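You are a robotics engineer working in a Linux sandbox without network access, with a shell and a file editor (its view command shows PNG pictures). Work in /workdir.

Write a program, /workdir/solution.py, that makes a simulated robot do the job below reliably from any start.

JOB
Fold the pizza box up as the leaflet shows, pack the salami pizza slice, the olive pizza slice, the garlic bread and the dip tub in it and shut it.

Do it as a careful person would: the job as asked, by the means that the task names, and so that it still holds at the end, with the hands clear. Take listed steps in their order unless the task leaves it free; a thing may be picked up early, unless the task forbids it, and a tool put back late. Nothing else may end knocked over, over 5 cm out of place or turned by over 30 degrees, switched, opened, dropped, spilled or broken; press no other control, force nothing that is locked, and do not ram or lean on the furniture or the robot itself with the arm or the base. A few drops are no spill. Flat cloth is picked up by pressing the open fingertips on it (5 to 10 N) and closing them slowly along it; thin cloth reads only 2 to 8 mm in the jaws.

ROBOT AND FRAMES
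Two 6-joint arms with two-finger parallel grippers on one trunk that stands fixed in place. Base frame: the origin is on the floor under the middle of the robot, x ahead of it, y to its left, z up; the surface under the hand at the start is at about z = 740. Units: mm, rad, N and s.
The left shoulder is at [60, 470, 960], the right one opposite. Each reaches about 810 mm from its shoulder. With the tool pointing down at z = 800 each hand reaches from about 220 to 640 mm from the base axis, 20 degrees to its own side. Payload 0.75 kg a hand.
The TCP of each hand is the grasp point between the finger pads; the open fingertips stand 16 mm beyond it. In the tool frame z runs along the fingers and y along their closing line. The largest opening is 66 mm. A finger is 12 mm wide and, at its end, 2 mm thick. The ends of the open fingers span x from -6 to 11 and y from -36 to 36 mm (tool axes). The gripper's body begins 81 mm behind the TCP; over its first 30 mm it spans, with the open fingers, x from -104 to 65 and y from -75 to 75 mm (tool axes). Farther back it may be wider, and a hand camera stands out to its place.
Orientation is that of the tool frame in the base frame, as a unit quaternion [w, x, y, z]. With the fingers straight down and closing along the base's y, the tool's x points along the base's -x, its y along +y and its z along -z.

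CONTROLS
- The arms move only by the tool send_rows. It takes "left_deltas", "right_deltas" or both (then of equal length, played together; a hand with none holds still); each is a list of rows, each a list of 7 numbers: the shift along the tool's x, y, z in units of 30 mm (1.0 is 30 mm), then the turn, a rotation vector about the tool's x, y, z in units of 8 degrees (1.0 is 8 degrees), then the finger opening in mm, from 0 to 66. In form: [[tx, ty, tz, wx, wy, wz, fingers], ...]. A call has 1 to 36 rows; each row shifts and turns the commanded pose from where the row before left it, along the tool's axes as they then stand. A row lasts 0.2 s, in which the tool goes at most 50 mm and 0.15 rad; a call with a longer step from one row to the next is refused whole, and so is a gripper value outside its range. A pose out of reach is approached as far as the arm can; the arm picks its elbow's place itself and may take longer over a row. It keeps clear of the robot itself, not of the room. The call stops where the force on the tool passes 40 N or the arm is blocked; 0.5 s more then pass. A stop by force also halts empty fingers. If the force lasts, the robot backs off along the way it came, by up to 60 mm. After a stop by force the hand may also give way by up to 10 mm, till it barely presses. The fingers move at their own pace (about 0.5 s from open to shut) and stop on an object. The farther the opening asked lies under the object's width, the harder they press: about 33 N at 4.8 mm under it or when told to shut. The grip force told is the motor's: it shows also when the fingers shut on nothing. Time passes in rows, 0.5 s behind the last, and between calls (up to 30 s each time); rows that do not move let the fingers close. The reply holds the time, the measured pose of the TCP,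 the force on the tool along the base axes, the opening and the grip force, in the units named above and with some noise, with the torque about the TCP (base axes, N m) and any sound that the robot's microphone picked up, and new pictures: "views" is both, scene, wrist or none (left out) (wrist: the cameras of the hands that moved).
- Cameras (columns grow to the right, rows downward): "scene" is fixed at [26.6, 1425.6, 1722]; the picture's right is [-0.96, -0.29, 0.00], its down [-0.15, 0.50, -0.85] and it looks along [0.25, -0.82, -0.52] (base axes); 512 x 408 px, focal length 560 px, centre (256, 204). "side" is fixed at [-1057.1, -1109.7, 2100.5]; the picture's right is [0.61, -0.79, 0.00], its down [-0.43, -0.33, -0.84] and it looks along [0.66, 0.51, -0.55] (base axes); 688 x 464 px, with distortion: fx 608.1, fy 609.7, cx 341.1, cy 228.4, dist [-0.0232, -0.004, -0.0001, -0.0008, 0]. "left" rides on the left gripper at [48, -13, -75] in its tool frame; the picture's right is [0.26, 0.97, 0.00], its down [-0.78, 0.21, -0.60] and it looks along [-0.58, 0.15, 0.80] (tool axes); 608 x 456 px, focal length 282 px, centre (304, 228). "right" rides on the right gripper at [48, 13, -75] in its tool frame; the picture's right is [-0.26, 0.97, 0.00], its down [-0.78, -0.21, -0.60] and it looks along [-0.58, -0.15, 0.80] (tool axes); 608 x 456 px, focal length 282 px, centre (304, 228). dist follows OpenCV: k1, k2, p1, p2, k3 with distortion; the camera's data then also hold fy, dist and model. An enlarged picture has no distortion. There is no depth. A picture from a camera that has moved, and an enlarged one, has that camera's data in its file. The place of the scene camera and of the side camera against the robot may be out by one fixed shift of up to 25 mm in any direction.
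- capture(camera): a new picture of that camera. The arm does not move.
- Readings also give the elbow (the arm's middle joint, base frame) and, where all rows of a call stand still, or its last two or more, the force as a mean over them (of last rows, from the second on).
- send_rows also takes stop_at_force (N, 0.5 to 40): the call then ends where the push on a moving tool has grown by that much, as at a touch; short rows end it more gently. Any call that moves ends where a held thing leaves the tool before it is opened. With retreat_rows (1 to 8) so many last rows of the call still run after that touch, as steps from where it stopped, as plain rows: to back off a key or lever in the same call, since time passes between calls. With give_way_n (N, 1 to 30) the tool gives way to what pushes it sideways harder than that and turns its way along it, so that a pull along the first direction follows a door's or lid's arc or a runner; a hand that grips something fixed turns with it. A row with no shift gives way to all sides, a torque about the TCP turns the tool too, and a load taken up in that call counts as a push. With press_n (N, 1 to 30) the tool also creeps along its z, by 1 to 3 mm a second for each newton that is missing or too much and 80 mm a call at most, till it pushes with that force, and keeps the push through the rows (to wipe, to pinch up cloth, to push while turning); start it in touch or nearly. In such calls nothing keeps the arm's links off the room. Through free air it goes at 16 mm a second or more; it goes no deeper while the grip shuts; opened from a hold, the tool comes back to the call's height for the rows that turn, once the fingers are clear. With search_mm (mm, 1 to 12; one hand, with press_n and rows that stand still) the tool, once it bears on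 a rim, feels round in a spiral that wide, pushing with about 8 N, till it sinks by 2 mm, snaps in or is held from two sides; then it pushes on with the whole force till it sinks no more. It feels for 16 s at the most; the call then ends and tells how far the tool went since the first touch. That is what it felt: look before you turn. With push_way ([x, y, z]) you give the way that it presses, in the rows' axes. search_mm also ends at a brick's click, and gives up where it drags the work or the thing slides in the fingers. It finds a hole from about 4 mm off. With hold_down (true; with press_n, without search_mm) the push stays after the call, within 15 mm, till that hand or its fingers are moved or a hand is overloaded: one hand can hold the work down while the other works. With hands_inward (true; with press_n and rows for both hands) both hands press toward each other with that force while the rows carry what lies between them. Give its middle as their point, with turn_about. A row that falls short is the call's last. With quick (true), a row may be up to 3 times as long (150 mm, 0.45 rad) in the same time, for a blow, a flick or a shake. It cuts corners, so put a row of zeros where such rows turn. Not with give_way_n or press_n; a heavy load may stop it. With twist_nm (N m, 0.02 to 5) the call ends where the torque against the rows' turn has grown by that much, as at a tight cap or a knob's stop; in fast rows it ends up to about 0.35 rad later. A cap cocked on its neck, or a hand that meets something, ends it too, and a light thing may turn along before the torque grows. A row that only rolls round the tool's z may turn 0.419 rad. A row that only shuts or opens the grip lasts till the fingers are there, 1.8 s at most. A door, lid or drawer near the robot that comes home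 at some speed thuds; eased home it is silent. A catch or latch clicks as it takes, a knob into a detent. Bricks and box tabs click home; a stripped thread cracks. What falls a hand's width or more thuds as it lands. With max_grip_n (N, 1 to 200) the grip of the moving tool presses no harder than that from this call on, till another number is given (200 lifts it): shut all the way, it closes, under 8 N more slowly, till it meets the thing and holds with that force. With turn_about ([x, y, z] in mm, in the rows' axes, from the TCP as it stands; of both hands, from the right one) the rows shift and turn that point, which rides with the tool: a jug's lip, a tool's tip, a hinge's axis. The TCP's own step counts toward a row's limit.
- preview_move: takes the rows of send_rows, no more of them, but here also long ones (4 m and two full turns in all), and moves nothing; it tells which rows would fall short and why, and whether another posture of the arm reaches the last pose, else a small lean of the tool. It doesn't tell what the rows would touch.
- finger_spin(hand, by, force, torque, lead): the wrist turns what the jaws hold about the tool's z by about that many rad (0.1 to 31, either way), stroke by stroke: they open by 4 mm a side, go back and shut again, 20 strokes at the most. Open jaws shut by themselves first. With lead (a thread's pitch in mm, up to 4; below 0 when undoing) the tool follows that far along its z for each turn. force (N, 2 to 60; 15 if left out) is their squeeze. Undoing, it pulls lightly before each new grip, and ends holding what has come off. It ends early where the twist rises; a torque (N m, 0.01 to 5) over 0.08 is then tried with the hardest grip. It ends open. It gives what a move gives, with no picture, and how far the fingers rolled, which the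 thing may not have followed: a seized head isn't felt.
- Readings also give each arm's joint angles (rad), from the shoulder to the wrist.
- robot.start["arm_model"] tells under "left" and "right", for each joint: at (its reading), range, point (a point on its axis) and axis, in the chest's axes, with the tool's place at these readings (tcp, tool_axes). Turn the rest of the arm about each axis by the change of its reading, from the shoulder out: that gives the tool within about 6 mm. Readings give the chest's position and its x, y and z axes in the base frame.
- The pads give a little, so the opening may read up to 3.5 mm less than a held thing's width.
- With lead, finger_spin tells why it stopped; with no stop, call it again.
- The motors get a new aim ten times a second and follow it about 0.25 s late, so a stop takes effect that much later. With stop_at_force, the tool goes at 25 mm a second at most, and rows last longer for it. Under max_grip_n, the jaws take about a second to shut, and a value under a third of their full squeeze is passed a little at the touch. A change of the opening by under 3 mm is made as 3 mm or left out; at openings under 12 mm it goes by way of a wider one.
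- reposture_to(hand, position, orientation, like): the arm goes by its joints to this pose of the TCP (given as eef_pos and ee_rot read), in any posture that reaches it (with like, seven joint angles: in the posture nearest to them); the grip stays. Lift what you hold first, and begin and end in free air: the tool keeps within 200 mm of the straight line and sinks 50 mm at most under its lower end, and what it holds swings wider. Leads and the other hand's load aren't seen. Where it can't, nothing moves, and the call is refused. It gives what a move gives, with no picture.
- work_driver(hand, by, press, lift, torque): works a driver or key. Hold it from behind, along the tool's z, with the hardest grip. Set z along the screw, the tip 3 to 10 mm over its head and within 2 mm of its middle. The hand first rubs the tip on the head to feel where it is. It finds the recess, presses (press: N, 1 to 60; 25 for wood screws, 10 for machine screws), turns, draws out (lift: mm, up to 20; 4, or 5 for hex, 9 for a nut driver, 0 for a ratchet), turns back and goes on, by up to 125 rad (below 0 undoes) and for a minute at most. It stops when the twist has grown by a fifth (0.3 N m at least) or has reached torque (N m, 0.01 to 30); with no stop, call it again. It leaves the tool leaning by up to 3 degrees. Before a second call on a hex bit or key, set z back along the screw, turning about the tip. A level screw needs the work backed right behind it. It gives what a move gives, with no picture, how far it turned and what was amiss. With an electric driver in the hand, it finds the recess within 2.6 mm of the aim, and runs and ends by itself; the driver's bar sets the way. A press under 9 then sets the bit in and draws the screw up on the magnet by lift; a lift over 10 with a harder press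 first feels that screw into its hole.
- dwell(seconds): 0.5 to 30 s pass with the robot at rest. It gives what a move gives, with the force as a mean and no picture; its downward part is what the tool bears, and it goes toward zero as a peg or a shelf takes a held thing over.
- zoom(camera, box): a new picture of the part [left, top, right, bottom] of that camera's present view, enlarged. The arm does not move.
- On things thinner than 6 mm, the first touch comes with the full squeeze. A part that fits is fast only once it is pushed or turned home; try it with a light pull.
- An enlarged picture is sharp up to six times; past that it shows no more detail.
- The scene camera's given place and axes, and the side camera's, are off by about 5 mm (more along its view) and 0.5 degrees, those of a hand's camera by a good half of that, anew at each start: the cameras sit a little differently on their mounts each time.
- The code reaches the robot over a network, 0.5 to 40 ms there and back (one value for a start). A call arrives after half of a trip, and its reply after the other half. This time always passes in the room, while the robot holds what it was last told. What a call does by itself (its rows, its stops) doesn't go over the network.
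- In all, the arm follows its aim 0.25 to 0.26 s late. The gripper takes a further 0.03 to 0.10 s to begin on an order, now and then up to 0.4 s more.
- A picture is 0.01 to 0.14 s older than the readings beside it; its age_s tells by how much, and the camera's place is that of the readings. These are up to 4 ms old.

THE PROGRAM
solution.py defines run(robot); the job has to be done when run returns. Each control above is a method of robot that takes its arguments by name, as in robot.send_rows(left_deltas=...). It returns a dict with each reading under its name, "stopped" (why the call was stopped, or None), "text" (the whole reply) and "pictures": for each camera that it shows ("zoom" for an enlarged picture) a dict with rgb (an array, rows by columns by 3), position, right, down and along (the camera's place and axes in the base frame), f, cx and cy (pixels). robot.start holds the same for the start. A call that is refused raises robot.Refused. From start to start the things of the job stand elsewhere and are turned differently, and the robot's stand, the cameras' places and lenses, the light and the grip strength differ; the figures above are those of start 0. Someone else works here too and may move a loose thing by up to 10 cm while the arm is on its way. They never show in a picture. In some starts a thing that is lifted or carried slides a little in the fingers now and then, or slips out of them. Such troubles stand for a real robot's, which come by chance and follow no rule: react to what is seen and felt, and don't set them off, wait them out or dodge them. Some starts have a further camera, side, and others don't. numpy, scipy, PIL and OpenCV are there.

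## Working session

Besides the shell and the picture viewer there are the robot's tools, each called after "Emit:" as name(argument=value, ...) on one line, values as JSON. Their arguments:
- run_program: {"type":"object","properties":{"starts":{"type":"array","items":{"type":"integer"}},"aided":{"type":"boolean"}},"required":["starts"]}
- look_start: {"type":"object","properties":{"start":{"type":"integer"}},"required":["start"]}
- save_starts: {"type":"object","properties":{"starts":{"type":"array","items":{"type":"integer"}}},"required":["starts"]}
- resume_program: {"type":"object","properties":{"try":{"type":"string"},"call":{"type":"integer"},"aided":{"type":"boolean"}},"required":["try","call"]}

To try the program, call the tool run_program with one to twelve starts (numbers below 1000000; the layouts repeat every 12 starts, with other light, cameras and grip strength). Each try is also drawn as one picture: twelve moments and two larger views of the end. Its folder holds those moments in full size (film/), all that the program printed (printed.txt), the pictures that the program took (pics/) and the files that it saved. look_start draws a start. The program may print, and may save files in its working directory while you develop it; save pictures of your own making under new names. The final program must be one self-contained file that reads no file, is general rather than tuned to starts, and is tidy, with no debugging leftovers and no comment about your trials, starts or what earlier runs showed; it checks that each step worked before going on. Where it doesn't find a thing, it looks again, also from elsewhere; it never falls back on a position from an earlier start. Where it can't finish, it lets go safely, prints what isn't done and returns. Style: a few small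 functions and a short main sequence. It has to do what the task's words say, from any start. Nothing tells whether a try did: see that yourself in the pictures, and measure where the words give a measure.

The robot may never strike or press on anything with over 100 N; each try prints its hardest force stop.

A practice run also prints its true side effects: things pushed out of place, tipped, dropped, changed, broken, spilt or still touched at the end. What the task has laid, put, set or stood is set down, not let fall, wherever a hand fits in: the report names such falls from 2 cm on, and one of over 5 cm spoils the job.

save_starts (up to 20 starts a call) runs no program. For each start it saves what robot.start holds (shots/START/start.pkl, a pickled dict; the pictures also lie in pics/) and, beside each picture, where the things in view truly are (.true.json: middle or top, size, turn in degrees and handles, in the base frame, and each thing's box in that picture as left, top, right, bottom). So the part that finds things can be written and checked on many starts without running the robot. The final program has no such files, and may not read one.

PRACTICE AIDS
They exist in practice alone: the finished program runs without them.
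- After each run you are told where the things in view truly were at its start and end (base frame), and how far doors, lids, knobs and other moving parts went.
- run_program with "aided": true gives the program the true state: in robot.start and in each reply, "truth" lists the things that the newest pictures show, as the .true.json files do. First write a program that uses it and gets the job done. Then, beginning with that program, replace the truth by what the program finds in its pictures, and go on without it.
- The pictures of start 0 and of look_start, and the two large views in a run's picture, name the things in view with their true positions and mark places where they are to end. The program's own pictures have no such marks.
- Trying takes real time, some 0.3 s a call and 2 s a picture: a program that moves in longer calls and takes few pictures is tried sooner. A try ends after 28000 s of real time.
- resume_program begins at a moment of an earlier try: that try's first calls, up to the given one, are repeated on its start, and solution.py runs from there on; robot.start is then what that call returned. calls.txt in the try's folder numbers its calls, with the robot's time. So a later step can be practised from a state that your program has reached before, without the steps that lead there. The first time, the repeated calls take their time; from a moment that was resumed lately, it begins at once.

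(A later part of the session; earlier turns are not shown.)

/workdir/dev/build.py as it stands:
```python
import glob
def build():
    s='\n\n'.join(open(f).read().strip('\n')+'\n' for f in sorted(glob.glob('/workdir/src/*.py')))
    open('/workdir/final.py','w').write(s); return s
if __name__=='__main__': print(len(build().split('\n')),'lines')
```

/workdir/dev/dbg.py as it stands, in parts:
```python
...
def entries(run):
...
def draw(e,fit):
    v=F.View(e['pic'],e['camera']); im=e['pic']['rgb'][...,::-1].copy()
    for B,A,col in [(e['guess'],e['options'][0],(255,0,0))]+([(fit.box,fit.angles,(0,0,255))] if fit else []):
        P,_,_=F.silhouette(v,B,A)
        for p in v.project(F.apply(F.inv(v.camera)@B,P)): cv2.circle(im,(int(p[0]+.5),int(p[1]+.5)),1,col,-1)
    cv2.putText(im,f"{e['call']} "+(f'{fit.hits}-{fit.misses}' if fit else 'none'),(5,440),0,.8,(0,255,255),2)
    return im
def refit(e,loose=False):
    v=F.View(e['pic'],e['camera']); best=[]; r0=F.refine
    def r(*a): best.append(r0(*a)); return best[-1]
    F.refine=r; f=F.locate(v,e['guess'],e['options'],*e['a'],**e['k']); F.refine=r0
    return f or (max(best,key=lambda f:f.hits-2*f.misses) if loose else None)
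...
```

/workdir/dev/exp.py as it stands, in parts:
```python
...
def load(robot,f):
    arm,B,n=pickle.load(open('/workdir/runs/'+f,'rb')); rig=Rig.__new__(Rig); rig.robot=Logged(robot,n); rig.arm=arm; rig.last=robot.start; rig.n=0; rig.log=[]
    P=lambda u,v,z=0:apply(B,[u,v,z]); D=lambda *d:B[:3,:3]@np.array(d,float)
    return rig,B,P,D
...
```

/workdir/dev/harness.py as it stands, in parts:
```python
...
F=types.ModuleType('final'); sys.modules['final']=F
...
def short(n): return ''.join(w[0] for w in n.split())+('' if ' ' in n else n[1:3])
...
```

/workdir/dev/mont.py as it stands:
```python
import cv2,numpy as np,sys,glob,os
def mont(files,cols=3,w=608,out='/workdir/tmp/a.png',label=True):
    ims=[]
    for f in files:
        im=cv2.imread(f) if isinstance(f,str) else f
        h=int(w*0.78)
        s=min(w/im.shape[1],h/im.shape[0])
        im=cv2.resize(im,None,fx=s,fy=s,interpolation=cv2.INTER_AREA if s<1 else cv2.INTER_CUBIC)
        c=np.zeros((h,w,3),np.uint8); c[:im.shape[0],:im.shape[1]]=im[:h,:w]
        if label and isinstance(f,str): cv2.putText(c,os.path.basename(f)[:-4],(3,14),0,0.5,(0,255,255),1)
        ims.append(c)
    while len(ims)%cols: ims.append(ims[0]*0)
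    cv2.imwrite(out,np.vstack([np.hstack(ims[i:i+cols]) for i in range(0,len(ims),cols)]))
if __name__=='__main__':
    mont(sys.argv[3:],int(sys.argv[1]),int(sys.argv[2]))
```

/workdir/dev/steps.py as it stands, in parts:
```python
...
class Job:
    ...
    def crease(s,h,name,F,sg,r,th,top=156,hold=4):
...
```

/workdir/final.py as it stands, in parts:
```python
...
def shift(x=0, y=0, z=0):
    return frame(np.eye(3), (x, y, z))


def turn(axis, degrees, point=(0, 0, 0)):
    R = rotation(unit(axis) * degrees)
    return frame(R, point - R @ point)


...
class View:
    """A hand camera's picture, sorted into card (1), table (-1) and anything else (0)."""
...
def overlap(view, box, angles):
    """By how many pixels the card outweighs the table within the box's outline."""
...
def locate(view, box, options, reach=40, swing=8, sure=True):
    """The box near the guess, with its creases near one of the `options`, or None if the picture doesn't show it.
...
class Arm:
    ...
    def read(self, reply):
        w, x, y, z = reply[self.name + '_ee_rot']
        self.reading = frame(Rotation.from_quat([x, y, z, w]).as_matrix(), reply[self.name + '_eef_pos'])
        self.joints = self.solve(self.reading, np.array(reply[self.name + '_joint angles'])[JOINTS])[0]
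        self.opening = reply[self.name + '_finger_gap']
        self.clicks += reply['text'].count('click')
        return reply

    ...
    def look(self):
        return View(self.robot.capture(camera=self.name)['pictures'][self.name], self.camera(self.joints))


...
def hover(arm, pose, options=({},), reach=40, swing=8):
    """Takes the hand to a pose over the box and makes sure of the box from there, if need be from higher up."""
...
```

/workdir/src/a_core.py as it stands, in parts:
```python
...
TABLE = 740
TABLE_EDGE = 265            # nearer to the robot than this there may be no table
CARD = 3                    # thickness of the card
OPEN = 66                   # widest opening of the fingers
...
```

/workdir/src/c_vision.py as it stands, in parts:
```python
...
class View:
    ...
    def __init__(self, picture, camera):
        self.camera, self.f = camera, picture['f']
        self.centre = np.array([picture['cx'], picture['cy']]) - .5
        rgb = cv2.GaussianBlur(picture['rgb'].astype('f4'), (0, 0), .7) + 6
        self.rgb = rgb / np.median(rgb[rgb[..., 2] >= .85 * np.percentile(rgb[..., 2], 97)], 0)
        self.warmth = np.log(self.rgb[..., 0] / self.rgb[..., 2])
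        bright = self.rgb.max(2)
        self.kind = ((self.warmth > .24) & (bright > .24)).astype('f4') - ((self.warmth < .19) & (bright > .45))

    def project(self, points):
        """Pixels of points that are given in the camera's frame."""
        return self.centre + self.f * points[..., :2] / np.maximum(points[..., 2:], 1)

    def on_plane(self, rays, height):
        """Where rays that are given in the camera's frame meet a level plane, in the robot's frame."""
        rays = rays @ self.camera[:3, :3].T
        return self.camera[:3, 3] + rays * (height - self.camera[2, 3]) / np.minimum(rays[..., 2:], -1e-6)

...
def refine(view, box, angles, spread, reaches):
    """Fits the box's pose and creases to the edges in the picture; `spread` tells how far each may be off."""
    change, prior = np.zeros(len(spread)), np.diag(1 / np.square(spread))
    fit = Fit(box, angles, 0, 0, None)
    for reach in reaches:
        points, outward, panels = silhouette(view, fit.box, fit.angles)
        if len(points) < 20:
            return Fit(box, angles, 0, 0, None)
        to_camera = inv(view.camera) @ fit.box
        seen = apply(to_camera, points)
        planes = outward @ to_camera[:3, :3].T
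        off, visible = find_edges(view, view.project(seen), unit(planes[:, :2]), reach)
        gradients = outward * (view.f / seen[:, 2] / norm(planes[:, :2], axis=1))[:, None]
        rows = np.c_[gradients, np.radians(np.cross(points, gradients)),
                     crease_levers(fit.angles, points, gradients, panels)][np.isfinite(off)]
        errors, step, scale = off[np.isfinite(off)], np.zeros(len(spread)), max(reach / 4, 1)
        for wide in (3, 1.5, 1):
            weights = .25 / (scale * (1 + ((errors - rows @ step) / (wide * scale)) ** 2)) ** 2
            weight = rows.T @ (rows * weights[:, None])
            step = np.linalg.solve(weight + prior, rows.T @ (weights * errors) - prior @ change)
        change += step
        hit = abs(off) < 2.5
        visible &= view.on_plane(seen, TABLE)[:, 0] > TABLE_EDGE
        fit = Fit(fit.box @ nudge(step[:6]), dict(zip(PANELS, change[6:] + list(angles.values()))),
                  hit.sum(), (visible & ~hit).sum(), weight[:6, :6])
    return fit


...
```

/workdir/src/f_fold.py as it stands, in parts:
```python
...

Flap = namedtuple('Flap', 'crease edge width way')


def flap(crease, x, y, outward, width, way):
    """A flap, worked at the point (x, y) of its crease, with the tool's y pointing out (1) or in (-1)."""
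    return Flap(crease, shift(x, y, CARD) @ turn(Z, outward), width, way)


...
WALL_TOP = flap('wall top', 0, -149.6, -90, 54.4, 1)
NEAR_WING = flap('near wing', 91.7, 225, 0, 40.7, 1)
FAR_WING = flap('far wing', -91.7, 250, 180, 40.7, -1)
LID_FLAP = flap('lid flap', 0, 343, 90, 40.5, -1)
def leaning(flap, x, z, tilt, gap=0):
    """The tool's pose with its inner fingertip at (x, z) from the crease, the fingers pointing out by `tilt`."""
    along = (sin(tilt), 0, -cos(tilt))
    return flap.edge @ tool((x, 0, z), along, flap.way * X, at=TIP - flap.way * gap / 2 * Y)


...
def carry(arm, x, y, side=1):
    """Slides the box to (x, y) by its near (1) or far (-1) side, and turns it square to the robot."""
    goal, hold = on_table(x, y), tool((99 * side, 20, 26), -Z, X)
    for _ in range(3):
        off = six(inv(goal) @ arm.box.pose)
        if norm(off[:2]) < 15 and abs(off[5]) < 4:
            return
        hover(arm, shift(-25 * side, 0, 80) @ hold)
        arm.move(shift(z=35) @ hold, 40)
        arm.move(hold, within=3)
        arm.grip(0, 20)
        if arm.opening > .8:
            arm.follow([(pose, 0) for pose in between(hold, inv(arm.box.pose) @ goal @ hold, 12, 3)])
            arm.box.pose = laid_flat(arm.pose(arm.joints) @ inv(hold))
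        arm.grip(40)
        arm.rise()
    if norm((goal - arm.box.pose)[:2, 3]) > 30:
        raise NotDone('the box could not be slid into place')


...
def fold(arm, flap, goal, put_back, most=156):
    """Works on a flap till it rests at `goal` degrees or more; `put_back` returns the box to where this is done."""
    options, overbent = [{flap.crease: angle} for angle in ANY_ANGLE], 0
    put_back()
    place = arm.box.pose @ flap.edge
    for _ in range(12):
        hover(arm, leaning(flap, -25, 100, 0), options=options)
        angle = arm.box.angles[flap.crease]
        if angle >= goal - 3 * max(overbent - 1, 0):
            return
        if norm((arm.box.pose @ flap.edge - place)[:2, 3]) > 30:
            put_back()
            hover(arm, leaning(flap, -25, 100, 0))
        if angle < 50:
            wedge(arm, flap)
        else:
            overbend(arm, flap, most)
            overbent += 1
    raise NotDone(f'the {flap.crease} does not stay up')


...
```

View /workdir/runs/073_start0/film.png

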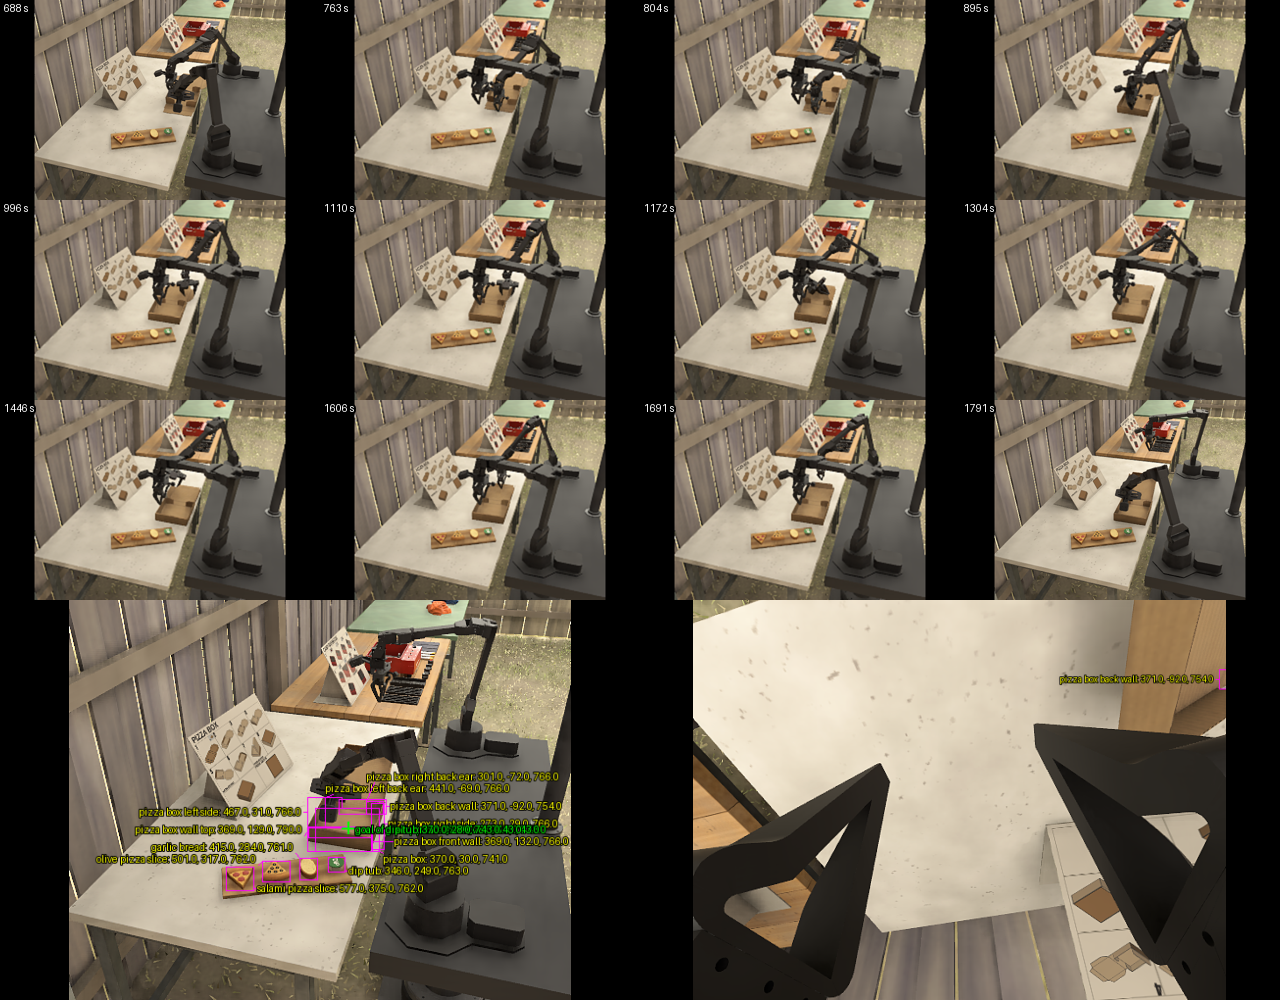

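```bash
cd /workdir; python3 dev/dbg.py 073_start0 577 581 653 689 719 737 761 794 906; python3 - <<'E'
import pickle,sys
sys.path.insert(0,'/workdir/dev')
from harness import *
L=pickle.load(open('/workdir/runs/073_start0/log.pkl','rb'))
print([(e['call'],e['fit'] is not None) for e in L if 570<e['call']<700])
E
```

```text
[(577, False), (579, True), (581, False), (605, True), (622, True), (638, True), (640, True), (649, False), (651, True), (653, False), (669, False), (671, True), (673, False), (689, False), (691, True), (693, False), (695, True)]
```

View /workdir/tmp/a.png

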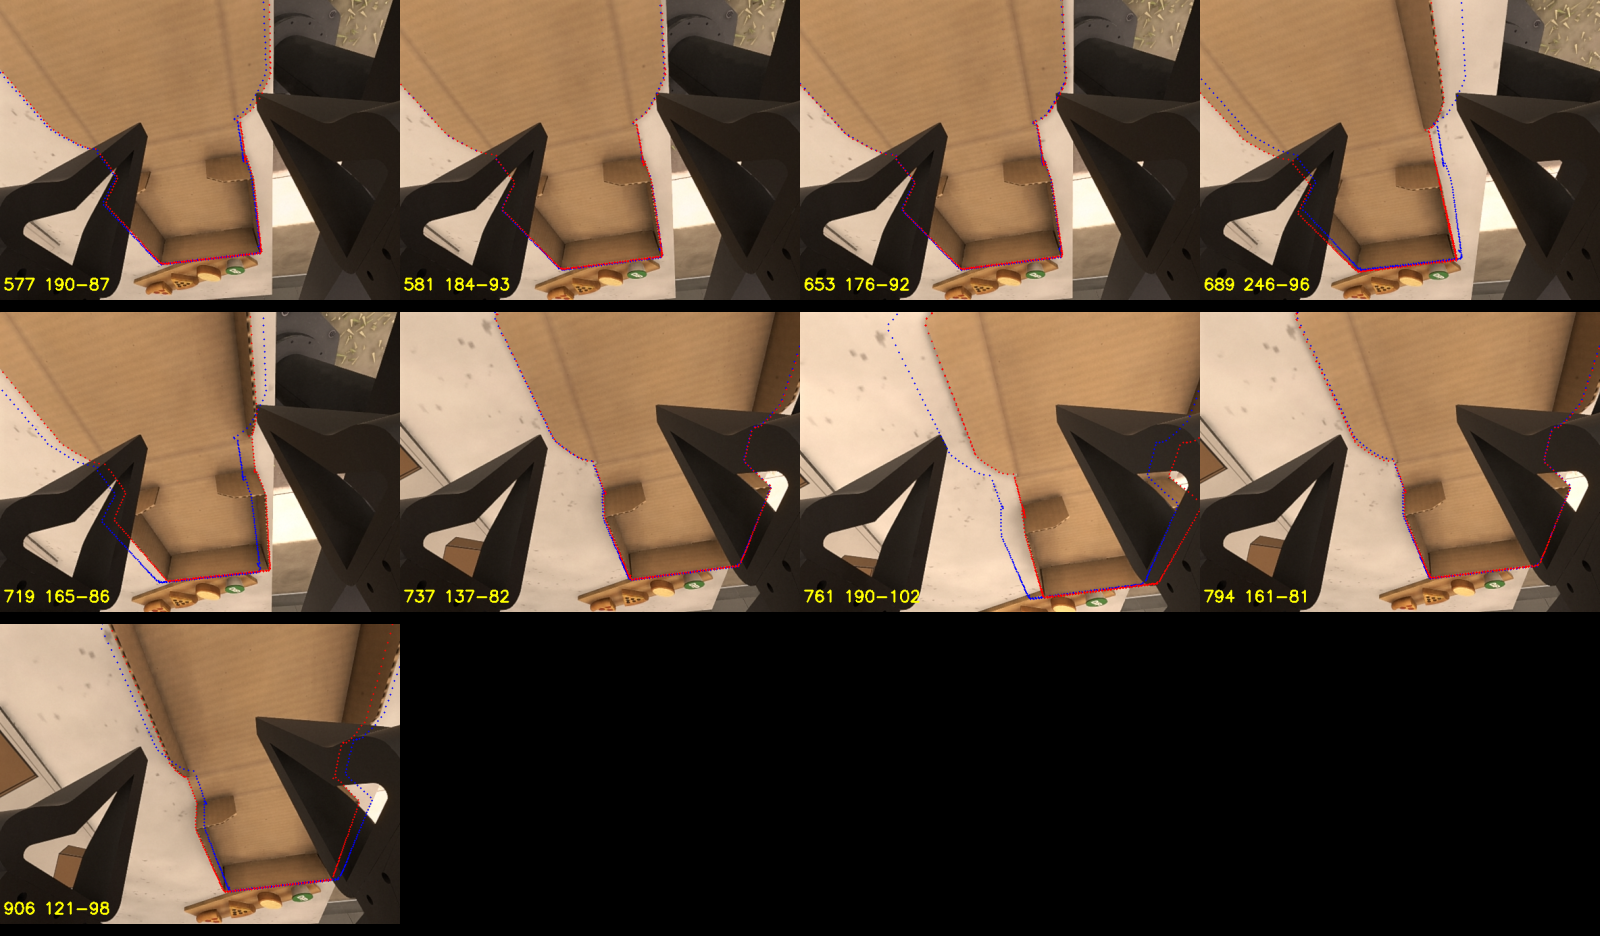

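```bash
cd /workdir; python3 - <<'E'
s=open('src/c_vision.py').read()
s=s.replace("""        visible &= view.on_plane(seen, TABLE)[:, 0] > TABLE_EDGE
""","""        behind = view.on_plane(seen, TABLE)
        visible &= (behind[:, 0] > TABLE_EDGE) & (behind[:, 1] < BOARD_EDGE)
""")
open('src/c_vision.py','w').write(s)
s=open('src/a_core.py').read()
s=s.replace("CARD = 3 ","BOARD_EDGE = 150            # farther to the left than this the board with the food may lie\nCARD = 3 ")
open('src/a_core.py','w').write(s)
E
cat > dev/refit.py <<'E'
"""python3 dev/refit.py run [from to]: refits logged looks, prints estimate/truth"""
import sys; sys.path.insert(0,'/workdir/dev')
from dbg import *
L=entries(sys.argv[1]); a,b=(map(int,sys.argv[2:4]) if len(sys.argv)>2 else (0,1e9))
for e in L:
    if not a<=e['call']<=b: continue
    f=refit(e); o=e['options']; cs=[c for c in F.PANELS if np.ptp([x[c] for x in o])]
    print(e['call'],f"z{e['camera'][2,3]-740:.0f}",'none' if f is None else f'{f.hits}-{f.misses} '+' '.join(f"{short(c)}={f.angles[c]:.0f}/{e['ang'].get(c,0):.0f}" for c in cs),end=' | ')
E
time python3 dev/refit.py 073_start0 570 1060
```

```text
577 z203 184-10 nw=29/0 | 579 z355 319-1 nw=-1/0 | 581 z200 172-7 nw=1/0 | 605 z201 264-1 nw=17/4 | 622 z202 284-1 nw=15/5 | 638 z202 232-1 nw=22/22 | 640 z202 76-0  | 649 z201 175-7  | 651 z357 288-0  | 653 z200 176-7  | 669 z201 187-0 nw=34/34 | 671 z357 311-0 nw=33/34 | 673 z201 162-8 nw=33/34 | 689 z201 244-2 nw=55/55 | 691 z357 288-0 nw=55/55 | 693 z202 150-16 nw=-28/55 | 695 z201 76-0  | 705 z204 180-5  | 707 z357 280-0  | 709 z201 175-9  | 719 z201 165-3 nw=85/86 | 721 z356 322-2 nw=99/86 | 723 z202 176-8 nw=86/86 | 725 z201 80-0  | 733 z201 136-7 fw=2/1 | 735 z356 353-1 fw=1/1 | 737 z198 137-10 fw=4/1 | 761 z183 164-16 fw=21/14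 | 763 z359 401-1 fw=52/14 | 765 z202 160-1 fw=17/14 | 767 z201 75-0  | 776 z201 116-24  | 778 z357 363-1  | 780 z197 118-28  | 790 z201 135-7 fw=12/14 | 792 z358 368-1 fw=16/14 | 794 z200 138-9 fw=14/14 | 810 z203 138-12 fw=25/28 | 812 z356 337-0 fw=29/28 | 814 z199 160-1 fw=21/28 | 816 z200 81-0  | 824 z198 165-9  | 826 z359 369-1  | 828 z199 160-11  | 844 z204 142-7 fw=43/43 | 846 z354 337-0 fw=37/43 | 848 z200 160-5 fw=34/43 | 864 z202 136-6 fw=54/54 | 866 z356 362-0 fw=52/54 | 868 z203 131-2 fw=54/54 | 870 z200 78-0  | 878 z199 135-12  | 880 z364 360-1  | 882 z199 134-12  | 892 z201 113-24 fw=-1/64 | 894 z358 371-4 fw=62/64 | 896 z197 126-10 fw=64/64 | 906 z201 121-14 fw=84/84 | 908 z358 348-4 fw=85/84 | 910 z199 116-11 fw=84/84 | 912 z200 78-0  | 920 z201 60-4 lf=1/1 | 946 z201 89-0 lf=13/11 | 962 z200 87-0 lf=20/25 | 964 z203 73-0  | 973 z205 92-0  | 989 z201 58-0 lf=41/42 | 1005 z202 56-0 lf=57/58 | 1015 z202 68-0 lf=87/87 | 1017 z198 83-0  | 1026 z211 89-6  | 1030 z201 69-0 lf=87/87 | 1040 z201 61-0 lf=100/100 | 1042 z198 none | 1044 z353 321-0  | 1046 z198 none | 
real	1m5.486s
user	1m7.296s
sys	0m1.919s
```

```bash
cd /workdir; cat > dev/cands.py <<'E'
"""python3 dev/cands.py run call... : lists all candidate fits"""
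import sys; sys.path.insert(0,'/workdir/dev')
from dbg import *
L=entries(sys.argv[1]); ims=[]
for e in L:
    if str(e['call']) not in sys.argv[2:]: continue
    v=F.View(e['pic'],e['camera']); c=[]; r0=F.refine
    def r(*a): c.append((a,r0(*a))); return c[-1][1]
    F.refine=r; f=F.locate(v,e['guess'],e['options'],*e['a'],**e['k']); F.refine=r0
    cs=[k for k in F.PANELS if np.ptp([x[k] for x in e['options']])]
    print(e['call'],'true',[round(e['ang'].get(k,0)) for k in cs])
    for a,g in c: print('  start',[a[2][k] for k in cs],F.six(F.inv(e['guess'])@a[1])[[0,1,5]],'->',[round(g.angles[k]) for k in cs],F.six(F.inv(e['guess'])@g.box),g.hits,g.misses,round(F.overlap(v,g.box,g.angles)),'*'*(g is f))
    ims.append(draw(e,f or max((g for _,g in c),key=lambda g:g.hits)))
mont(ims,min(len(ims),3),608)
E
python3 dev/cands.py 073_start0 577 693 892 605 848 1042
```

```text
577 true [0]
  start [45] [-0. 10. -0.] -> [29] [ 2.2  0.4 -0.1  0.1  0.  -0.3] 184 7 110064 
  start [30] [-0. 10. -0.] -> [27] [ 2.2  0.1 -0.2  0.1  0.  -0.3] 182 11 110076 
  start [60] [-0. 10. -4.] -> [31] [ 2.3  0.8  0.   0.1  0.  -0.3] 183 8 110071 
  start [15] [-0. 10. -0.] -> [9] [ 2.2 -1.8 -0.5  0.2  0.  -0.3] 190 7 110052 
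  start [45] [ 0.  0. -0.] -> [29] [ 2.2  0.2 -0.1  0.1  0.  -0.3] 184 10 110077 *
  start [30] [ 0.  0. -0.] -> [27] [ 2.3 -0.2 -0.2  0.1  0.  -0.3] 180 12 110076 
605 true [4]
  start [15] [-20. -10.  -0.] -> [12] [-12.4  -3.    0.    0.2  -0.1   0.3] 272 0 107723 
  start [30] [-10.  10.  -0.] -> [17] [-12.4  -2.5   0.1   0.2  -0.    0.3] 264 1 107764 *
  start [60] [-10. -10.  -0.] -> [22] [-12.2  -1.7   0.3   0.2  -0.    0.3] 261 1 107702 
  start [45] [-10.  10.  -0.] -> [20] [-12.3  -2.    0.2   0.2  -0.    0.3] 264 1 107720 
  start [15] [ 0.  0. -0.] -> [12] [-12.4  -2.9   0.    0.2  -0.1   0.3] 272 1 107727 
  start [30] [ 0.  0. -0.] -> [16] [-12.4  -2.7   0.1   0.2  -0.    0.3] 265 0 107753 
693 true [55]
  start [15] [  0. -30.  -0.] -> [-27] [  1.3 -51.3   0.2   0.   -0.    0.3] 133 68 109243 
  start [0] [  0. -30.  -0.] -> [-29] [  1.6 -51.3   0.5   0.1  -0.    0.2] 144 61 109300 
  start [60] [  0. -30.  -0.] -> [55] [  1.6 -51.5   0.5   0.1  -0.    0.2] 139 72 108693 
  start [30] [  0. -30.  -0.] -> [54] [  1.6 -51.3   0.4   0.1  -0.    0.2] 134 70 108706 
  start [15] [ 0.  0. -0.] -> [18] [ 0.6 -0.6 -0.2  0.3  0.  -0. ] 140 39 109102 
  start [0] [ 0.  0. -0.] -> [-28] [ 0.6 -0.3 -0.2  0.2  0.1 -0. ] 150 16 110957 *
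848 true [43]
  start [15] [  0. -20.   0.] -> [16] [ 1.2 -3.1 -1.6  0.   0.  -0.4] 152 10 99688 
  start [30] [0. 0. 0.] -> [41] [ 0.9 -2.2 -1.1  0.1  0.  -0.1] 144 1 99698 
  start [0] [  0. -20.   0.] -> [1] [ 1.  -2.6 -1.1  0.1  0.  -0.1] 127 7 99466 
  start [45] [0. 0. 0.] -> [42] [ 0.9 -2.1 -1.   0.1  0.  -0.1] 145 0 99676 
  start [15] [0. 0. 0.] -> [34] [ 0.9 -2.9 -1.4  0.1  0.1 -0.4] 160 5 99741 *
  start [30] [0. 0. 0.] -> [41] [ 0.9 -2.2 -1.1  0.1  0.  -0.1] 144 1 99698 
892 true [64]
  start [15] [-10.   0.  -0.] -> [-1] [-14.9   5.6   1.2   0.3  -0.1  -1.4] 113 24 102346 *
  start [30] [-10.   0.  -0.] -> [64] [-17.   -1.3  -0.8   0.1   0.   -0.3] 118 15 100652 
  start [45] [-10.   0.  -0.] -> [64] [-17.   -1.2  -0.8   0.1   0.   -0.3] 118 15 100624 
  start [60] [-10.   0.  -0.] -> [64] [-17.   -1.2  -0.8   0.1   0.   -0.2] 119 15 100604 
  start [15] [-0.  0. -0.] -> [0] [-14.9   5.7   1.1   0.3  -0.1  -1.5] 114 23 102320 
  start [30] [-0.  0. -0.] -> [64] [-17.   -1.2  -0.8   0.1   0.   -0.3] 120 15 100636 
1042 true []
  start [] [  0. -20.   0.] -> [] [  0.6 -41.6  -0.2   0.   -0.1  -1.3] 162 154 86205 
  start [] [ 0. -0.  0.] -> [] [ 2.1  4.3 -0.4  0.1 -0.  -1.2] 122 53 103373 
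```

View /workdir/tmp/a.png

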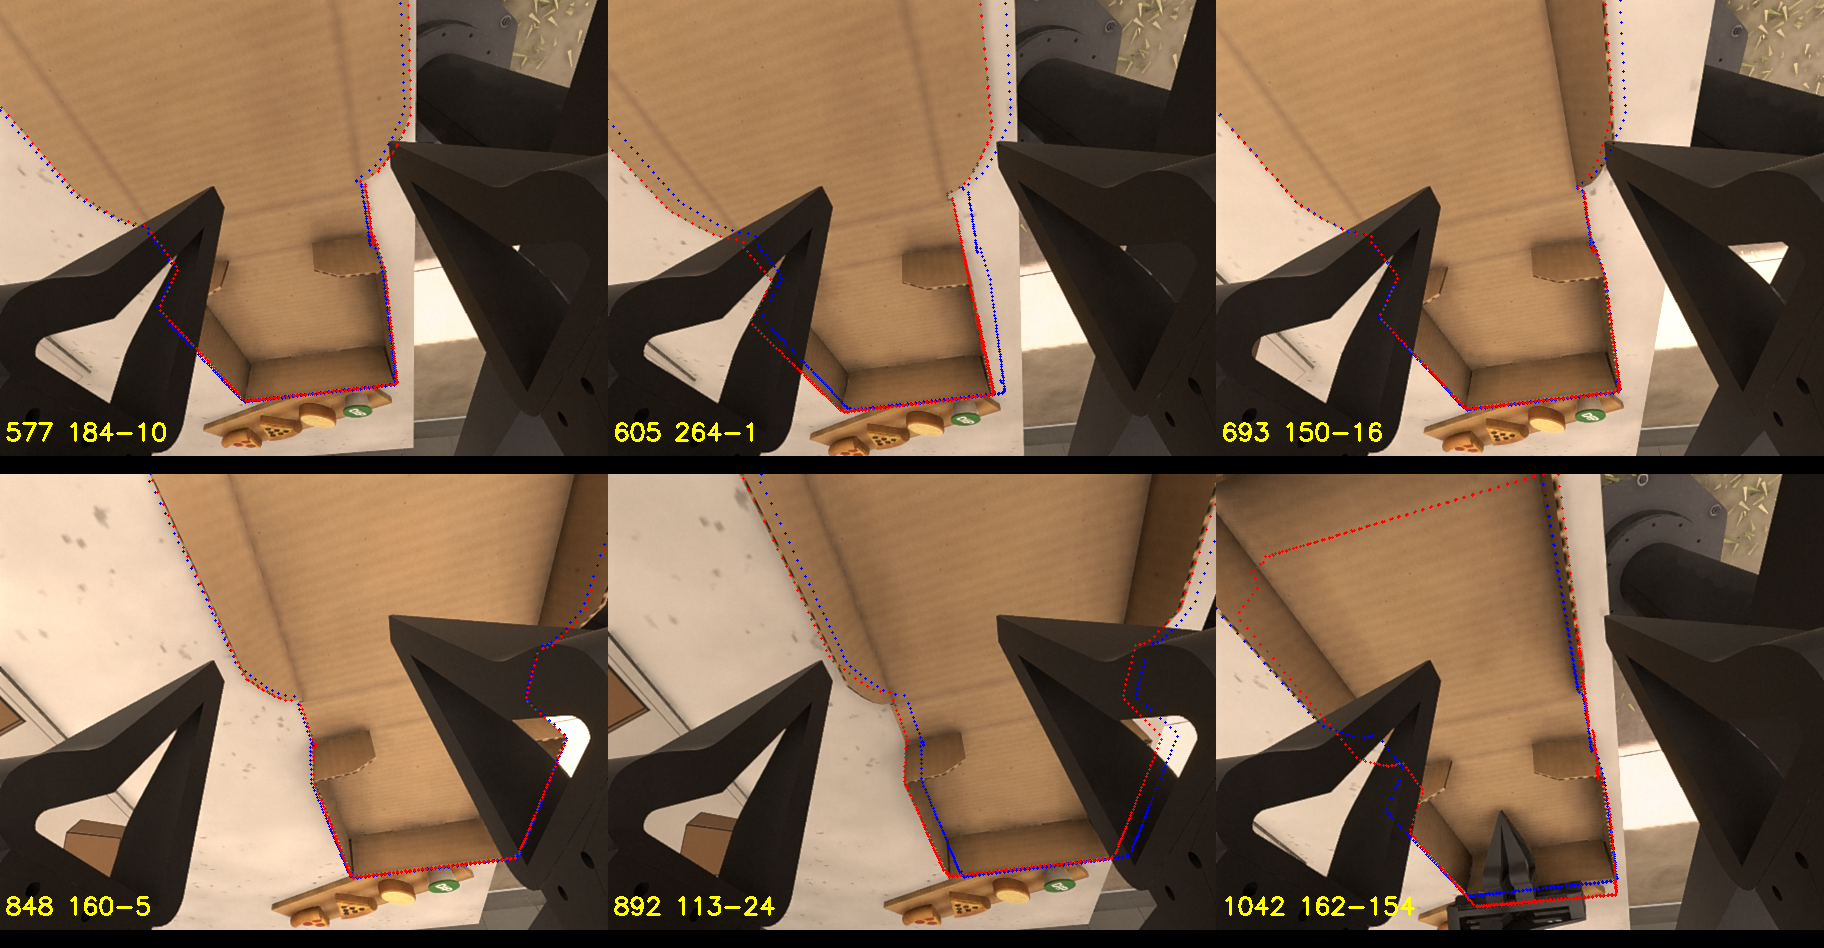

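```bash
cd /workdir; python3 - <<'E'
s=open('src/c_vision.py').read()
s=s.replace("""        behind = view.on_plane(seen, TABLE)
        visible &= (behind[:, 0] > TABLE_EDGE) & (behind[:, 1] < BOARD_EDGE)
""","""        visible &= view.on_plane(seen, TABLE)[:, 0] > TABLE_EDGE
""")
s=s.replace("""(bright > .45))
""","""(bright > .45))
        rows, columns = np.indices(bright.shape)
        rays = np.dstack([columns - self.centre[0], rows - self.centre[1], np.full(bright.shape, self.f)])
        self.kind[self.on_plane(rays, TABLE)[..., 1] > BOARD_EDGE] = 0
""")
open('src/c_vision.py','w').write(s)
E
python3 dev/cands.py 073_start0 693 892 848 1042;  python3 dev/refit.py 073_start0 570 1060
```

```text
693 true [55]
  start [15] [  0. -10.  -0.] -> [54] [ 0.9 -1.1  0.2  0.1  0.   0.1] 110 8 106273 
  start [45] [ 0.  0. -0.] -> [55] [ 0.8 -0.9  0.2  0.1  0.   0.1] 110 8 106292 *
  start [60] [  0. -10.  -0.] -> [55] [ 0.8 -1.   0.2  0.1  0.   0.1] 110 8 106284 
  start [0] [  0. -10.  -0.] -> [-28] [ 0.9 -1.3  0.2  0.1  0.   0.1] 103 16 105858 
  start [15] [ 0.  0. -0.] -> [54] [ 0.9 -1.   0.2  0.1  0.   0.1] 111 7 106258 
  start [45] [ 0.  0. -0.] -> [55] [ 0.8 -0.9  0.2  0.1  0.   0.1] 110 8 106292 
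848 true [43]
  start [15] [  0. -10.   0.] -> [40] [ 0.8 -2.7 -0.6 -0.1  0.  -0.3] 94 4 95459 *
  start [30] [0. 0. 0.] -> [41] [ 0.9 -2.5 -0.5 -0.  -0.  -0.2] 96 3 95232 
  start [45] [0. 0. 0.] -> [41] [ 1.  -2.4 -0.5 -0.  -0.  -0.1] 96 2 95236 
  start [0] [0. 0. 0.] -> [0] [ 1.1 -3.1 -0.5 -0.   0.  -0. ] 81 11 95046 
  start [15] [0. 0. 0.] -> [40] [ 0.8 -2.6 -0.6 -0.   0.  -0.3] 94 4 95443 
  start [30] [0. 0. 0.] -> [41] [ 0.9 -2.5 -0.5 -0.  -0.  -0.2] 96 3 95232 
892 true [64]
  start [15] [-10.   0.  -0.] -> [5] [-18.3  -0.4   0.8   0.2  -0.   -2.3] 74 25 98164 
  start [30] [-10.   0.  -0.] -> [54] [-16.9  -2.5   1.2   0.3  -0.   -1.5] 81 17 98378 
  start [45] [-10.   0.  -0.] -> [60] [-17.1  -1.3   0.9   0.2  -0.1  -0.9] 86 10 97588 
  start [60] [-10.   0.  -0.] -> [64] [-16.9  -1.5  -0.4  -0.   -0.   -0.2] 82 15 95914 
  start [15] [-0.  0. -0.] -> [5] [-17.7  -1.4   0.8   0.2  -0.   -2.2] 75 25 98168 
  start [30] [-0.  0. -0.] -> [49] [-16.   -4.1   1.3   0.3  -0.   -1.6] 80 21 98463 *
1042 true []
  start [] [ 0. -0.  0.] -> [] [ -0.3 -11.9  -0.5   0.   -0.1  -1.7] 92 93 99199 
  start [] [ 0. -0.  0.] -> [] [ -0.3 -11.9  -0.5   0.   -0.1  -1.7] 92 93 99199 
577 z203 112-9 nw=2/0 | 579 z355 319-1 nw=-1/0 | 581 z200 115-9 nw=2/0 | 605 z201 200-1 nw=19/4 | 622 z202 209-2 nw=11/5 | 638 z202 192-2 nw=21/22 | 640 z202 43-0  | 649 z201 116-8  | 651 z357 288-0  | 653 z200 117-7  | 669 z201 132-0 nw=33/34 | 671 z357 312-0 nw=33/34 | 673 z201 113-8 nw=32/34 | 689 z201 193-3 nw=53/55 | 691 z357 274-0 nw=55/55 | 693 z202 110-8 nw=55/55 | 695 z201 45-0  | 705 z204 117-7  | 707 z357 280-0  | 709 z201 112-9  | 719 z201 108-2 nw=85/86 | 721 z356 322-2 nw=99/86 | 723 z202 114-8 nw=85/86 | 725 z201 48-0  | 733 z201 92-7 fw=2/1 | 735 z356 353-1 fw=1/1 | 737 z198 91-12 fw=3/1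 | 761 z183 129-5 fw=14/14 | 763 z359 373-2 fw=51/14 | 765 z202 117-2 fw=16/14 | 767 z201 46-1  | 776 z201 77-22  | 778 z357 363-1  | 780 z197 76-22  | 790 z201 91-8 fw=11/14 | 792 z358 368-1 fw=16/14 | 794 z200 93-10 fw=13/14 | 810 z203 117-13 fw=14/28 | 812 z356 337-0 fw=29/28 | 814 z199 114-3 fw=22/28 | 816 z200 48-0  | 824 z198 120-9  | 826 z359 369-1  | 828 z199 120-10  | 844 z204 98-7 fw=43/43 | 846 z354 337-0 fw=37/43 | 848 z200 94-4 fw=40/43 | 864 z202 94-6 fw=54/54 | 866 z356 341-0 fw=52/54 | 868 z203 93-2 fw=54/54 | 870 z200 47-0  | 878 z199 90-12  | 880 z364 360-1  | 882 z199 89-12  | 892 z201 80-21 fw=49/64 | 894 z358 371-4 fw=62/64 | 896 z197 91-10 fw=64/64 | 906 z201 83-11 fw=80/84 | 908 z358 349-4 fw=85/84 | 910 z199 86-11 fw=84/84 | 912 z200 48-0  | 920 z201 60-4 lf=1/1 | 946 z201 89-0 lf=13/11 | 962 z200 87-0 lf=20/25 | 964 z203 42-0  | 973 z205 92-0  | 989 z201 58-0 lf=41/42 | 1005 z202 56-0 lf=57/58 | 1015 z202 68-0 lf=87/87 | 1017 z198 48-0  | 1026 z211 47-7  | 1030 z201 69-0 lf=87/87 | 1040 z201 61-0 lf=100/100 | 1042 z198 none | 1044 z353 321-0  | 1046 z198 none | 
```

```bash
cd /workdir; python3 - <<'E'
s=open('src/f_fold.py').read()
s=s.replace("'crease edge width way')","'crease edge width way seen_from')")
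s=s.replace('''def flap(crease, x, y, outward, width, way):
    """A flap, worked at the point (x, y) of its crease, with the tool's y pointing out (1) or in (-1)."""
    return Flap(crease, shift(x, y, CARD) @ turn(Z, outward), width, way)''','''def flap(crease, x, y, outward, width, way, seen_from=-25):
    """A flap, worked at the point (x, y) of its crease, with the tool's y pointing out (1) or in (-1).

    While it is low, its slope shows best from `seen_from` mm outside the crease.
    """
    return Flap(crease, shift(x, y, CARD) @ turn(Z, outward), width, way, seen_from)''')
s=s.replace("0, 40.7, 1)","0, 40.7, 1, 60)").replace("180, 40.7, -1)","180, 40.7, -1, 70)")
old=s[s.index("    options, overbent = [{flap.crease"):s.index("        if angle < 50:\n            wedge")]
new='''    def look():
        last = arm.box.angles[flap.crease]
        options = [{flap.crease: angle} for angle in ANY_ANGLE if angle > last - 25]
        hover(arm, leaning(flap, flap.seen_from if last < 50 else -25, 100, 0), options)
        arm.box.angles[flap.crease] = min(arm.box.angles[flap.crease], 88)
        return arm.box.angles[flap.crease]

    put_back()
    place, overbent = arm.box.pose @ flap.edge, 0
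    for _ in range(20):
        angle = look()
        if angle >= goal - 3 * max(overbent - 1, 0):
            return
        if norm((arm.box.pose @ flap.edge - place)[:2, 3]) > 30:
            put_back()
            hover(arm, leaning(flap, -25, 100, 0))
'''
s=s.replace(old,new)
s=s.replace("hover(arm, shift(-25 * side, 0, 80) @ hold)","hover(arm, shift(-25 * side, 0, 120) @ hold)")
open('src/f_fold.py','w').write(s)
E
ls shots | tr '\n' ' '; ls shots/0 shots/0/pics; python3 dev/mont.py 4 480 shots/{0,1,2,3,4,5,6,7,8,9,10,11}/pics/000_left.png; python3 -c "
import json
for t in json.load(open('shots/0/pics/000_left.true.json')): print(t)" | cut -c1-400 | grep -v "pizza box [a-z]* [a-z]*'" | head
```

```text
0 1 10 11 2 3 4 5 6 7 8 9 shots/0:
pics
start.pkl

shots/0/pics:
000_left.json
000_left.png
000_left.true.json
000_right.json
000_right.png
000_right.true.json
000_scene.json
000_scene.png
000_scene.true.json
000_side.json
000_side.png
000_side.true.json
time_s
things
```

View /workdir/tmp/a.png

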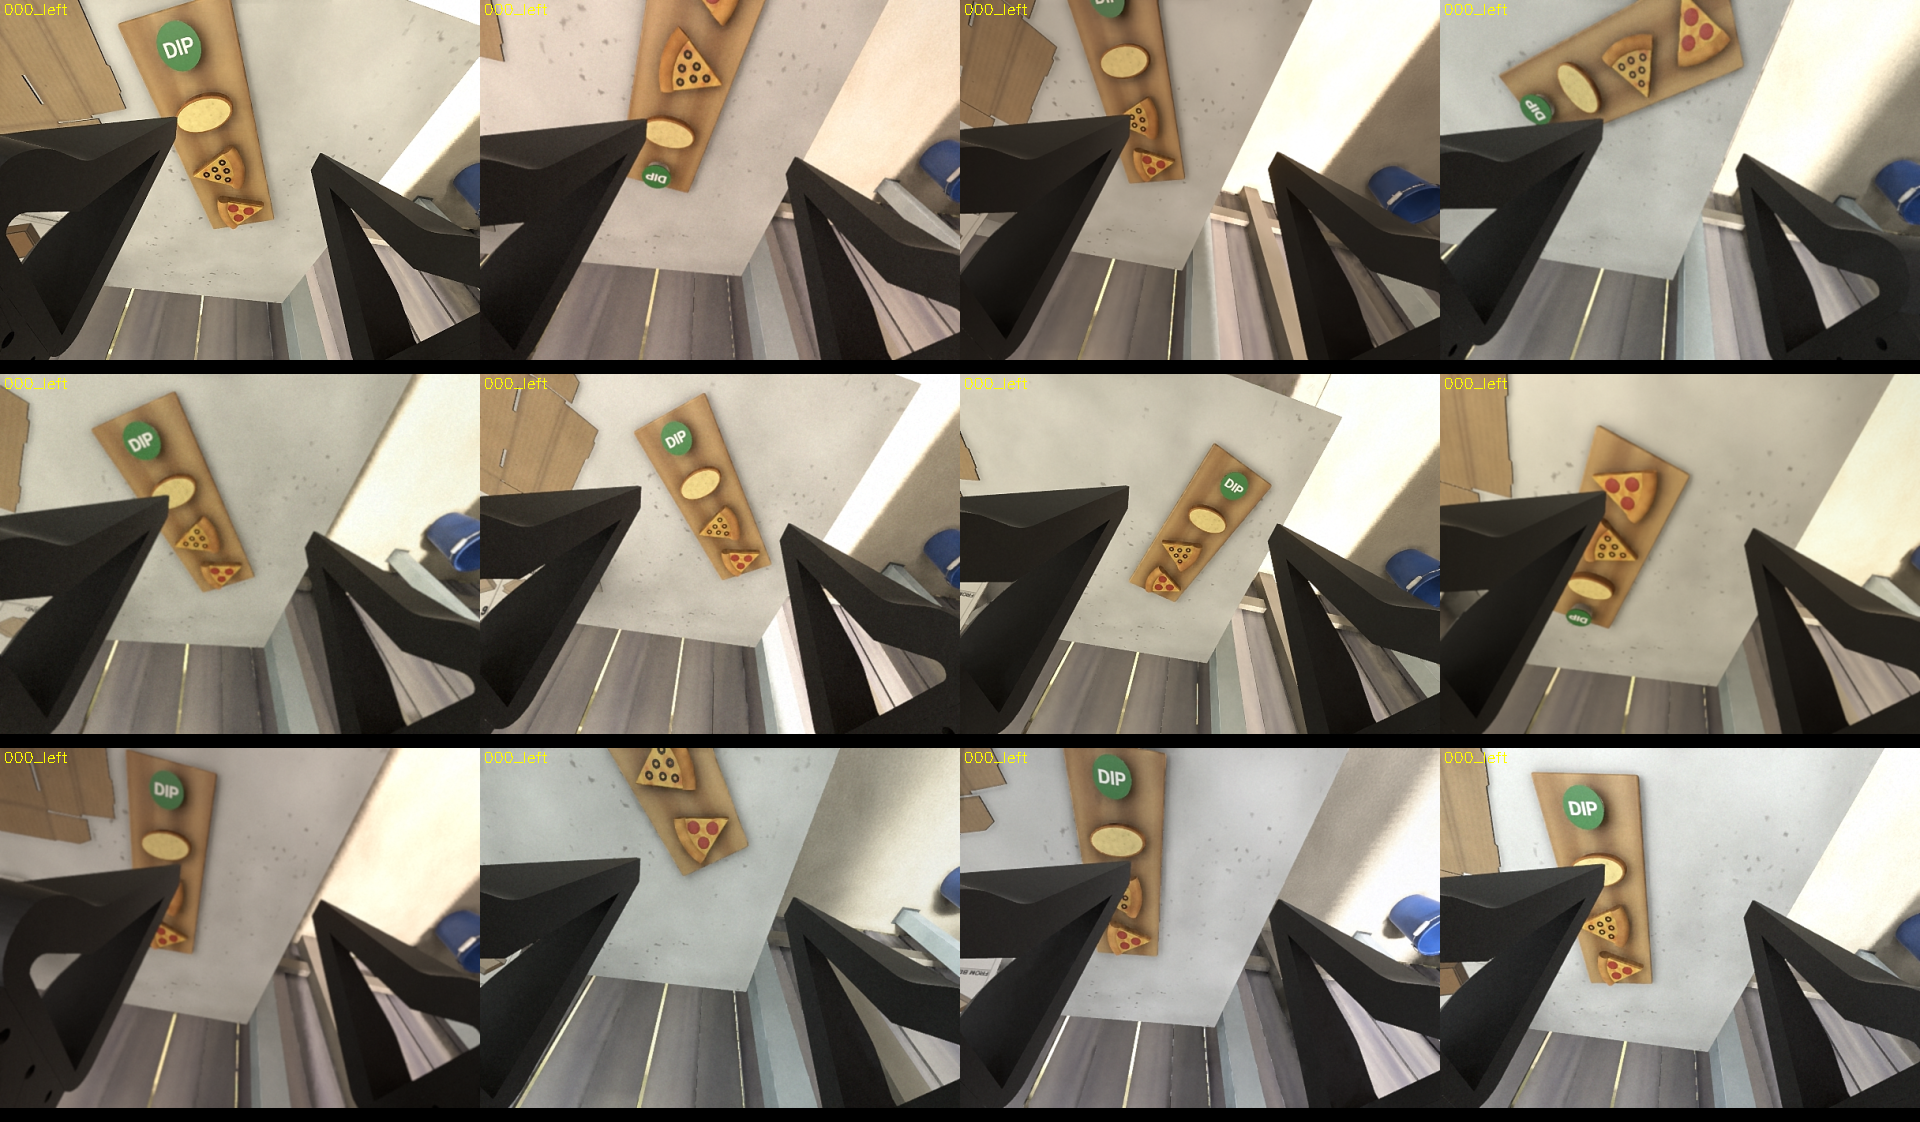

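```bash
cd /workdir; python3 - <<'E'
import json,numpy as np,glob
for s in range(12):
    T={}
    for f in glob.glob(f'shots/{s}/pics/*.true.json'):
        for t in json.load(open(f))['things']: T[t['name']]=t
    if s==0:
        for n,t in T.items():
            if not n.startswith('pizza box ') or 'inside' in n: print({k:v for k,v in t.items() if k!='box'})
    row=[]
    for n in ('dip tub','garlic bread','olive pizza slice','salami pizza slice'):
        t=T[n]; p=np.array(t['middle']); d=p[:2]-(60,470)
        row.append(f"{n[:3]} ({p[0]:.0f},{p[1]:.0f}) r{np.hypot(*d):.0f} a{(t.get('turn',t.get('turned',0))-np.degrees(np.arctan2(d[1],d[0])))%360:.0f}")
    print(s,' | '.join(row))
E
cat dev/coll.py | head -40
```

```text
{'name': 'pizza box', 'centre': [426.0, -43.0, 741.0], 'size': [193.0, 203.0, 3.0], 'yaw': -160.0, 'tilt': 0, 'foot_top_z': [740.0, 743.0]}
{'name': 'salami pizza slice', 'centre': [577.0, 375.0, 762.0], 'size': [77.0, 82.0, 20.0], 'yaw': -150.0, 'tilt': 0, 'foot_top_z': [752.0, 772.0]}
{'name': 'pizza box inside', 'top': [427.0, -45.0, 743.0], 'size': [166.0, 166.0], 'yaw': -160.0}
{'name': 'olive pizza slice', 'centre': [501.0, 317.0, 762.0], 'size': [77.0, 82.0, 20.0], 'yaw': 25.0, 'tilt': 0, 'foot_top_z': [752.0, 772.0]}
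{'name': 'garlic bread', 'centre': [415.0, 284.0, 761.0], 'size': [78.0, 46.0, 18.0], 'yaw': 123.0, 'tilt': 0, 'foot_top_z': [752.0, 770.0]}
{'name': 'dip tub', 'centre': [346.0, 249.0, 763.0], 'size': [46.0, 46.0, 22.0], 'yaw': 117.0, 'tilt': 0, 'foot_top_z': [752.0, 773.0]}
{'name': 'pizza board', 'centre': [472.0, 312.0, 746.0], 'size': [125.0, 350.0, 12.0], 'yaw': 117.0, 'tilt': 0, 'foot_top_z': [740.0, 752.0]}
from model import *
def grid(x,y,z,n=9):
    g=np.stack(np.meshgrid(*[np.linspace(a,b,max(2,int(abs(b-a)/n)+2)) for a,b in (x,y,z)],indexing='ij'),-1)
    m=np.ones(g.shape[:3],bool); m[1:-1,1:-1,1:-1]=False; return g[m]
def parts(hand,gap):
    s=1 if hand=='right' else -1
    P={'rail':grid((-28,28),(-75,75),(-112,-81)),'d405':grid((-110,-25),(-22,22),(-150,-92)),'cam':grid((40,65),(s*1,s*25),(-95,-68)),'wrist':grid((-30,30),(-35,35),(-240,-112),14)}
    F=[]
    for z in np.arange(16,-82,-6.):
        t=min(1,(16-z)/71); x0,x1,y1=-3-27*t,7+23*t,2+24*t
        for sg in (1,-1): F+= [(x,sg*(gap/2+y),z) for x in np.linspace(x0,x1,4) for y in (0,y1)]
    P['finger']=np.array(F); return P
def panel_dist(X,F,poly):
    Y=apply(np.linalg.inv(F),X); poly=np.array(poly,float); a=poly; b=np.roll(poly,-1,0); d=b-a
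    t=np.clip(((Y[:,None,:2]-a)*d).sum(-1)/(d*d).sum(-1),0,1); e=np.linalg.norm(Y[:,None,:2]-a-t[...,None]*d,axis=-1).min(1)
    c=((a[:,1]>Y[:,None,1])!=(b[:,1]>Y[:,None,1]))&(Y[:,None,0]<a[:,0]+(Y[:,None,1]-a[:,1])*d[:,0]/np.where(d[:,1]==0,1e-9,d[:,1]))
    e[c.sum(1)%2==1]=0
    return np.hypot(e,np.maximum(abs(Y[:,2])-HALF,0))
def clearance(hand,T,gap,B,ang,fingers=False):
    out=[]; Fs=panel_frames(ang)
    for k,X in parts(hand,gap).items():
        if k=='finger' and not fingers: continue
        X=apply(np.linalg.inv(B)@T,X); out.append((X[:,2].min(),k,'table'))
        for n,F in Fs.items(): out.append((panel_dist(X,F,PANELS[n][3]).min(),k,n))
    return sorted(out)
def hands_gap(Tl,gl,Tr,gr):
    from scipy.spatial import cKDTree
    L=apply(Tl,np.vstack(list(parts('left',gl).values()))); R=apply(Tr,np.vstack(list(parts('right',gr).values())))
    return cKDTree(L).query(R)[0].min()Traceback (most recent call last):
  File "<stdin>", line 11, in <module>
KeyError: 'middle'
```

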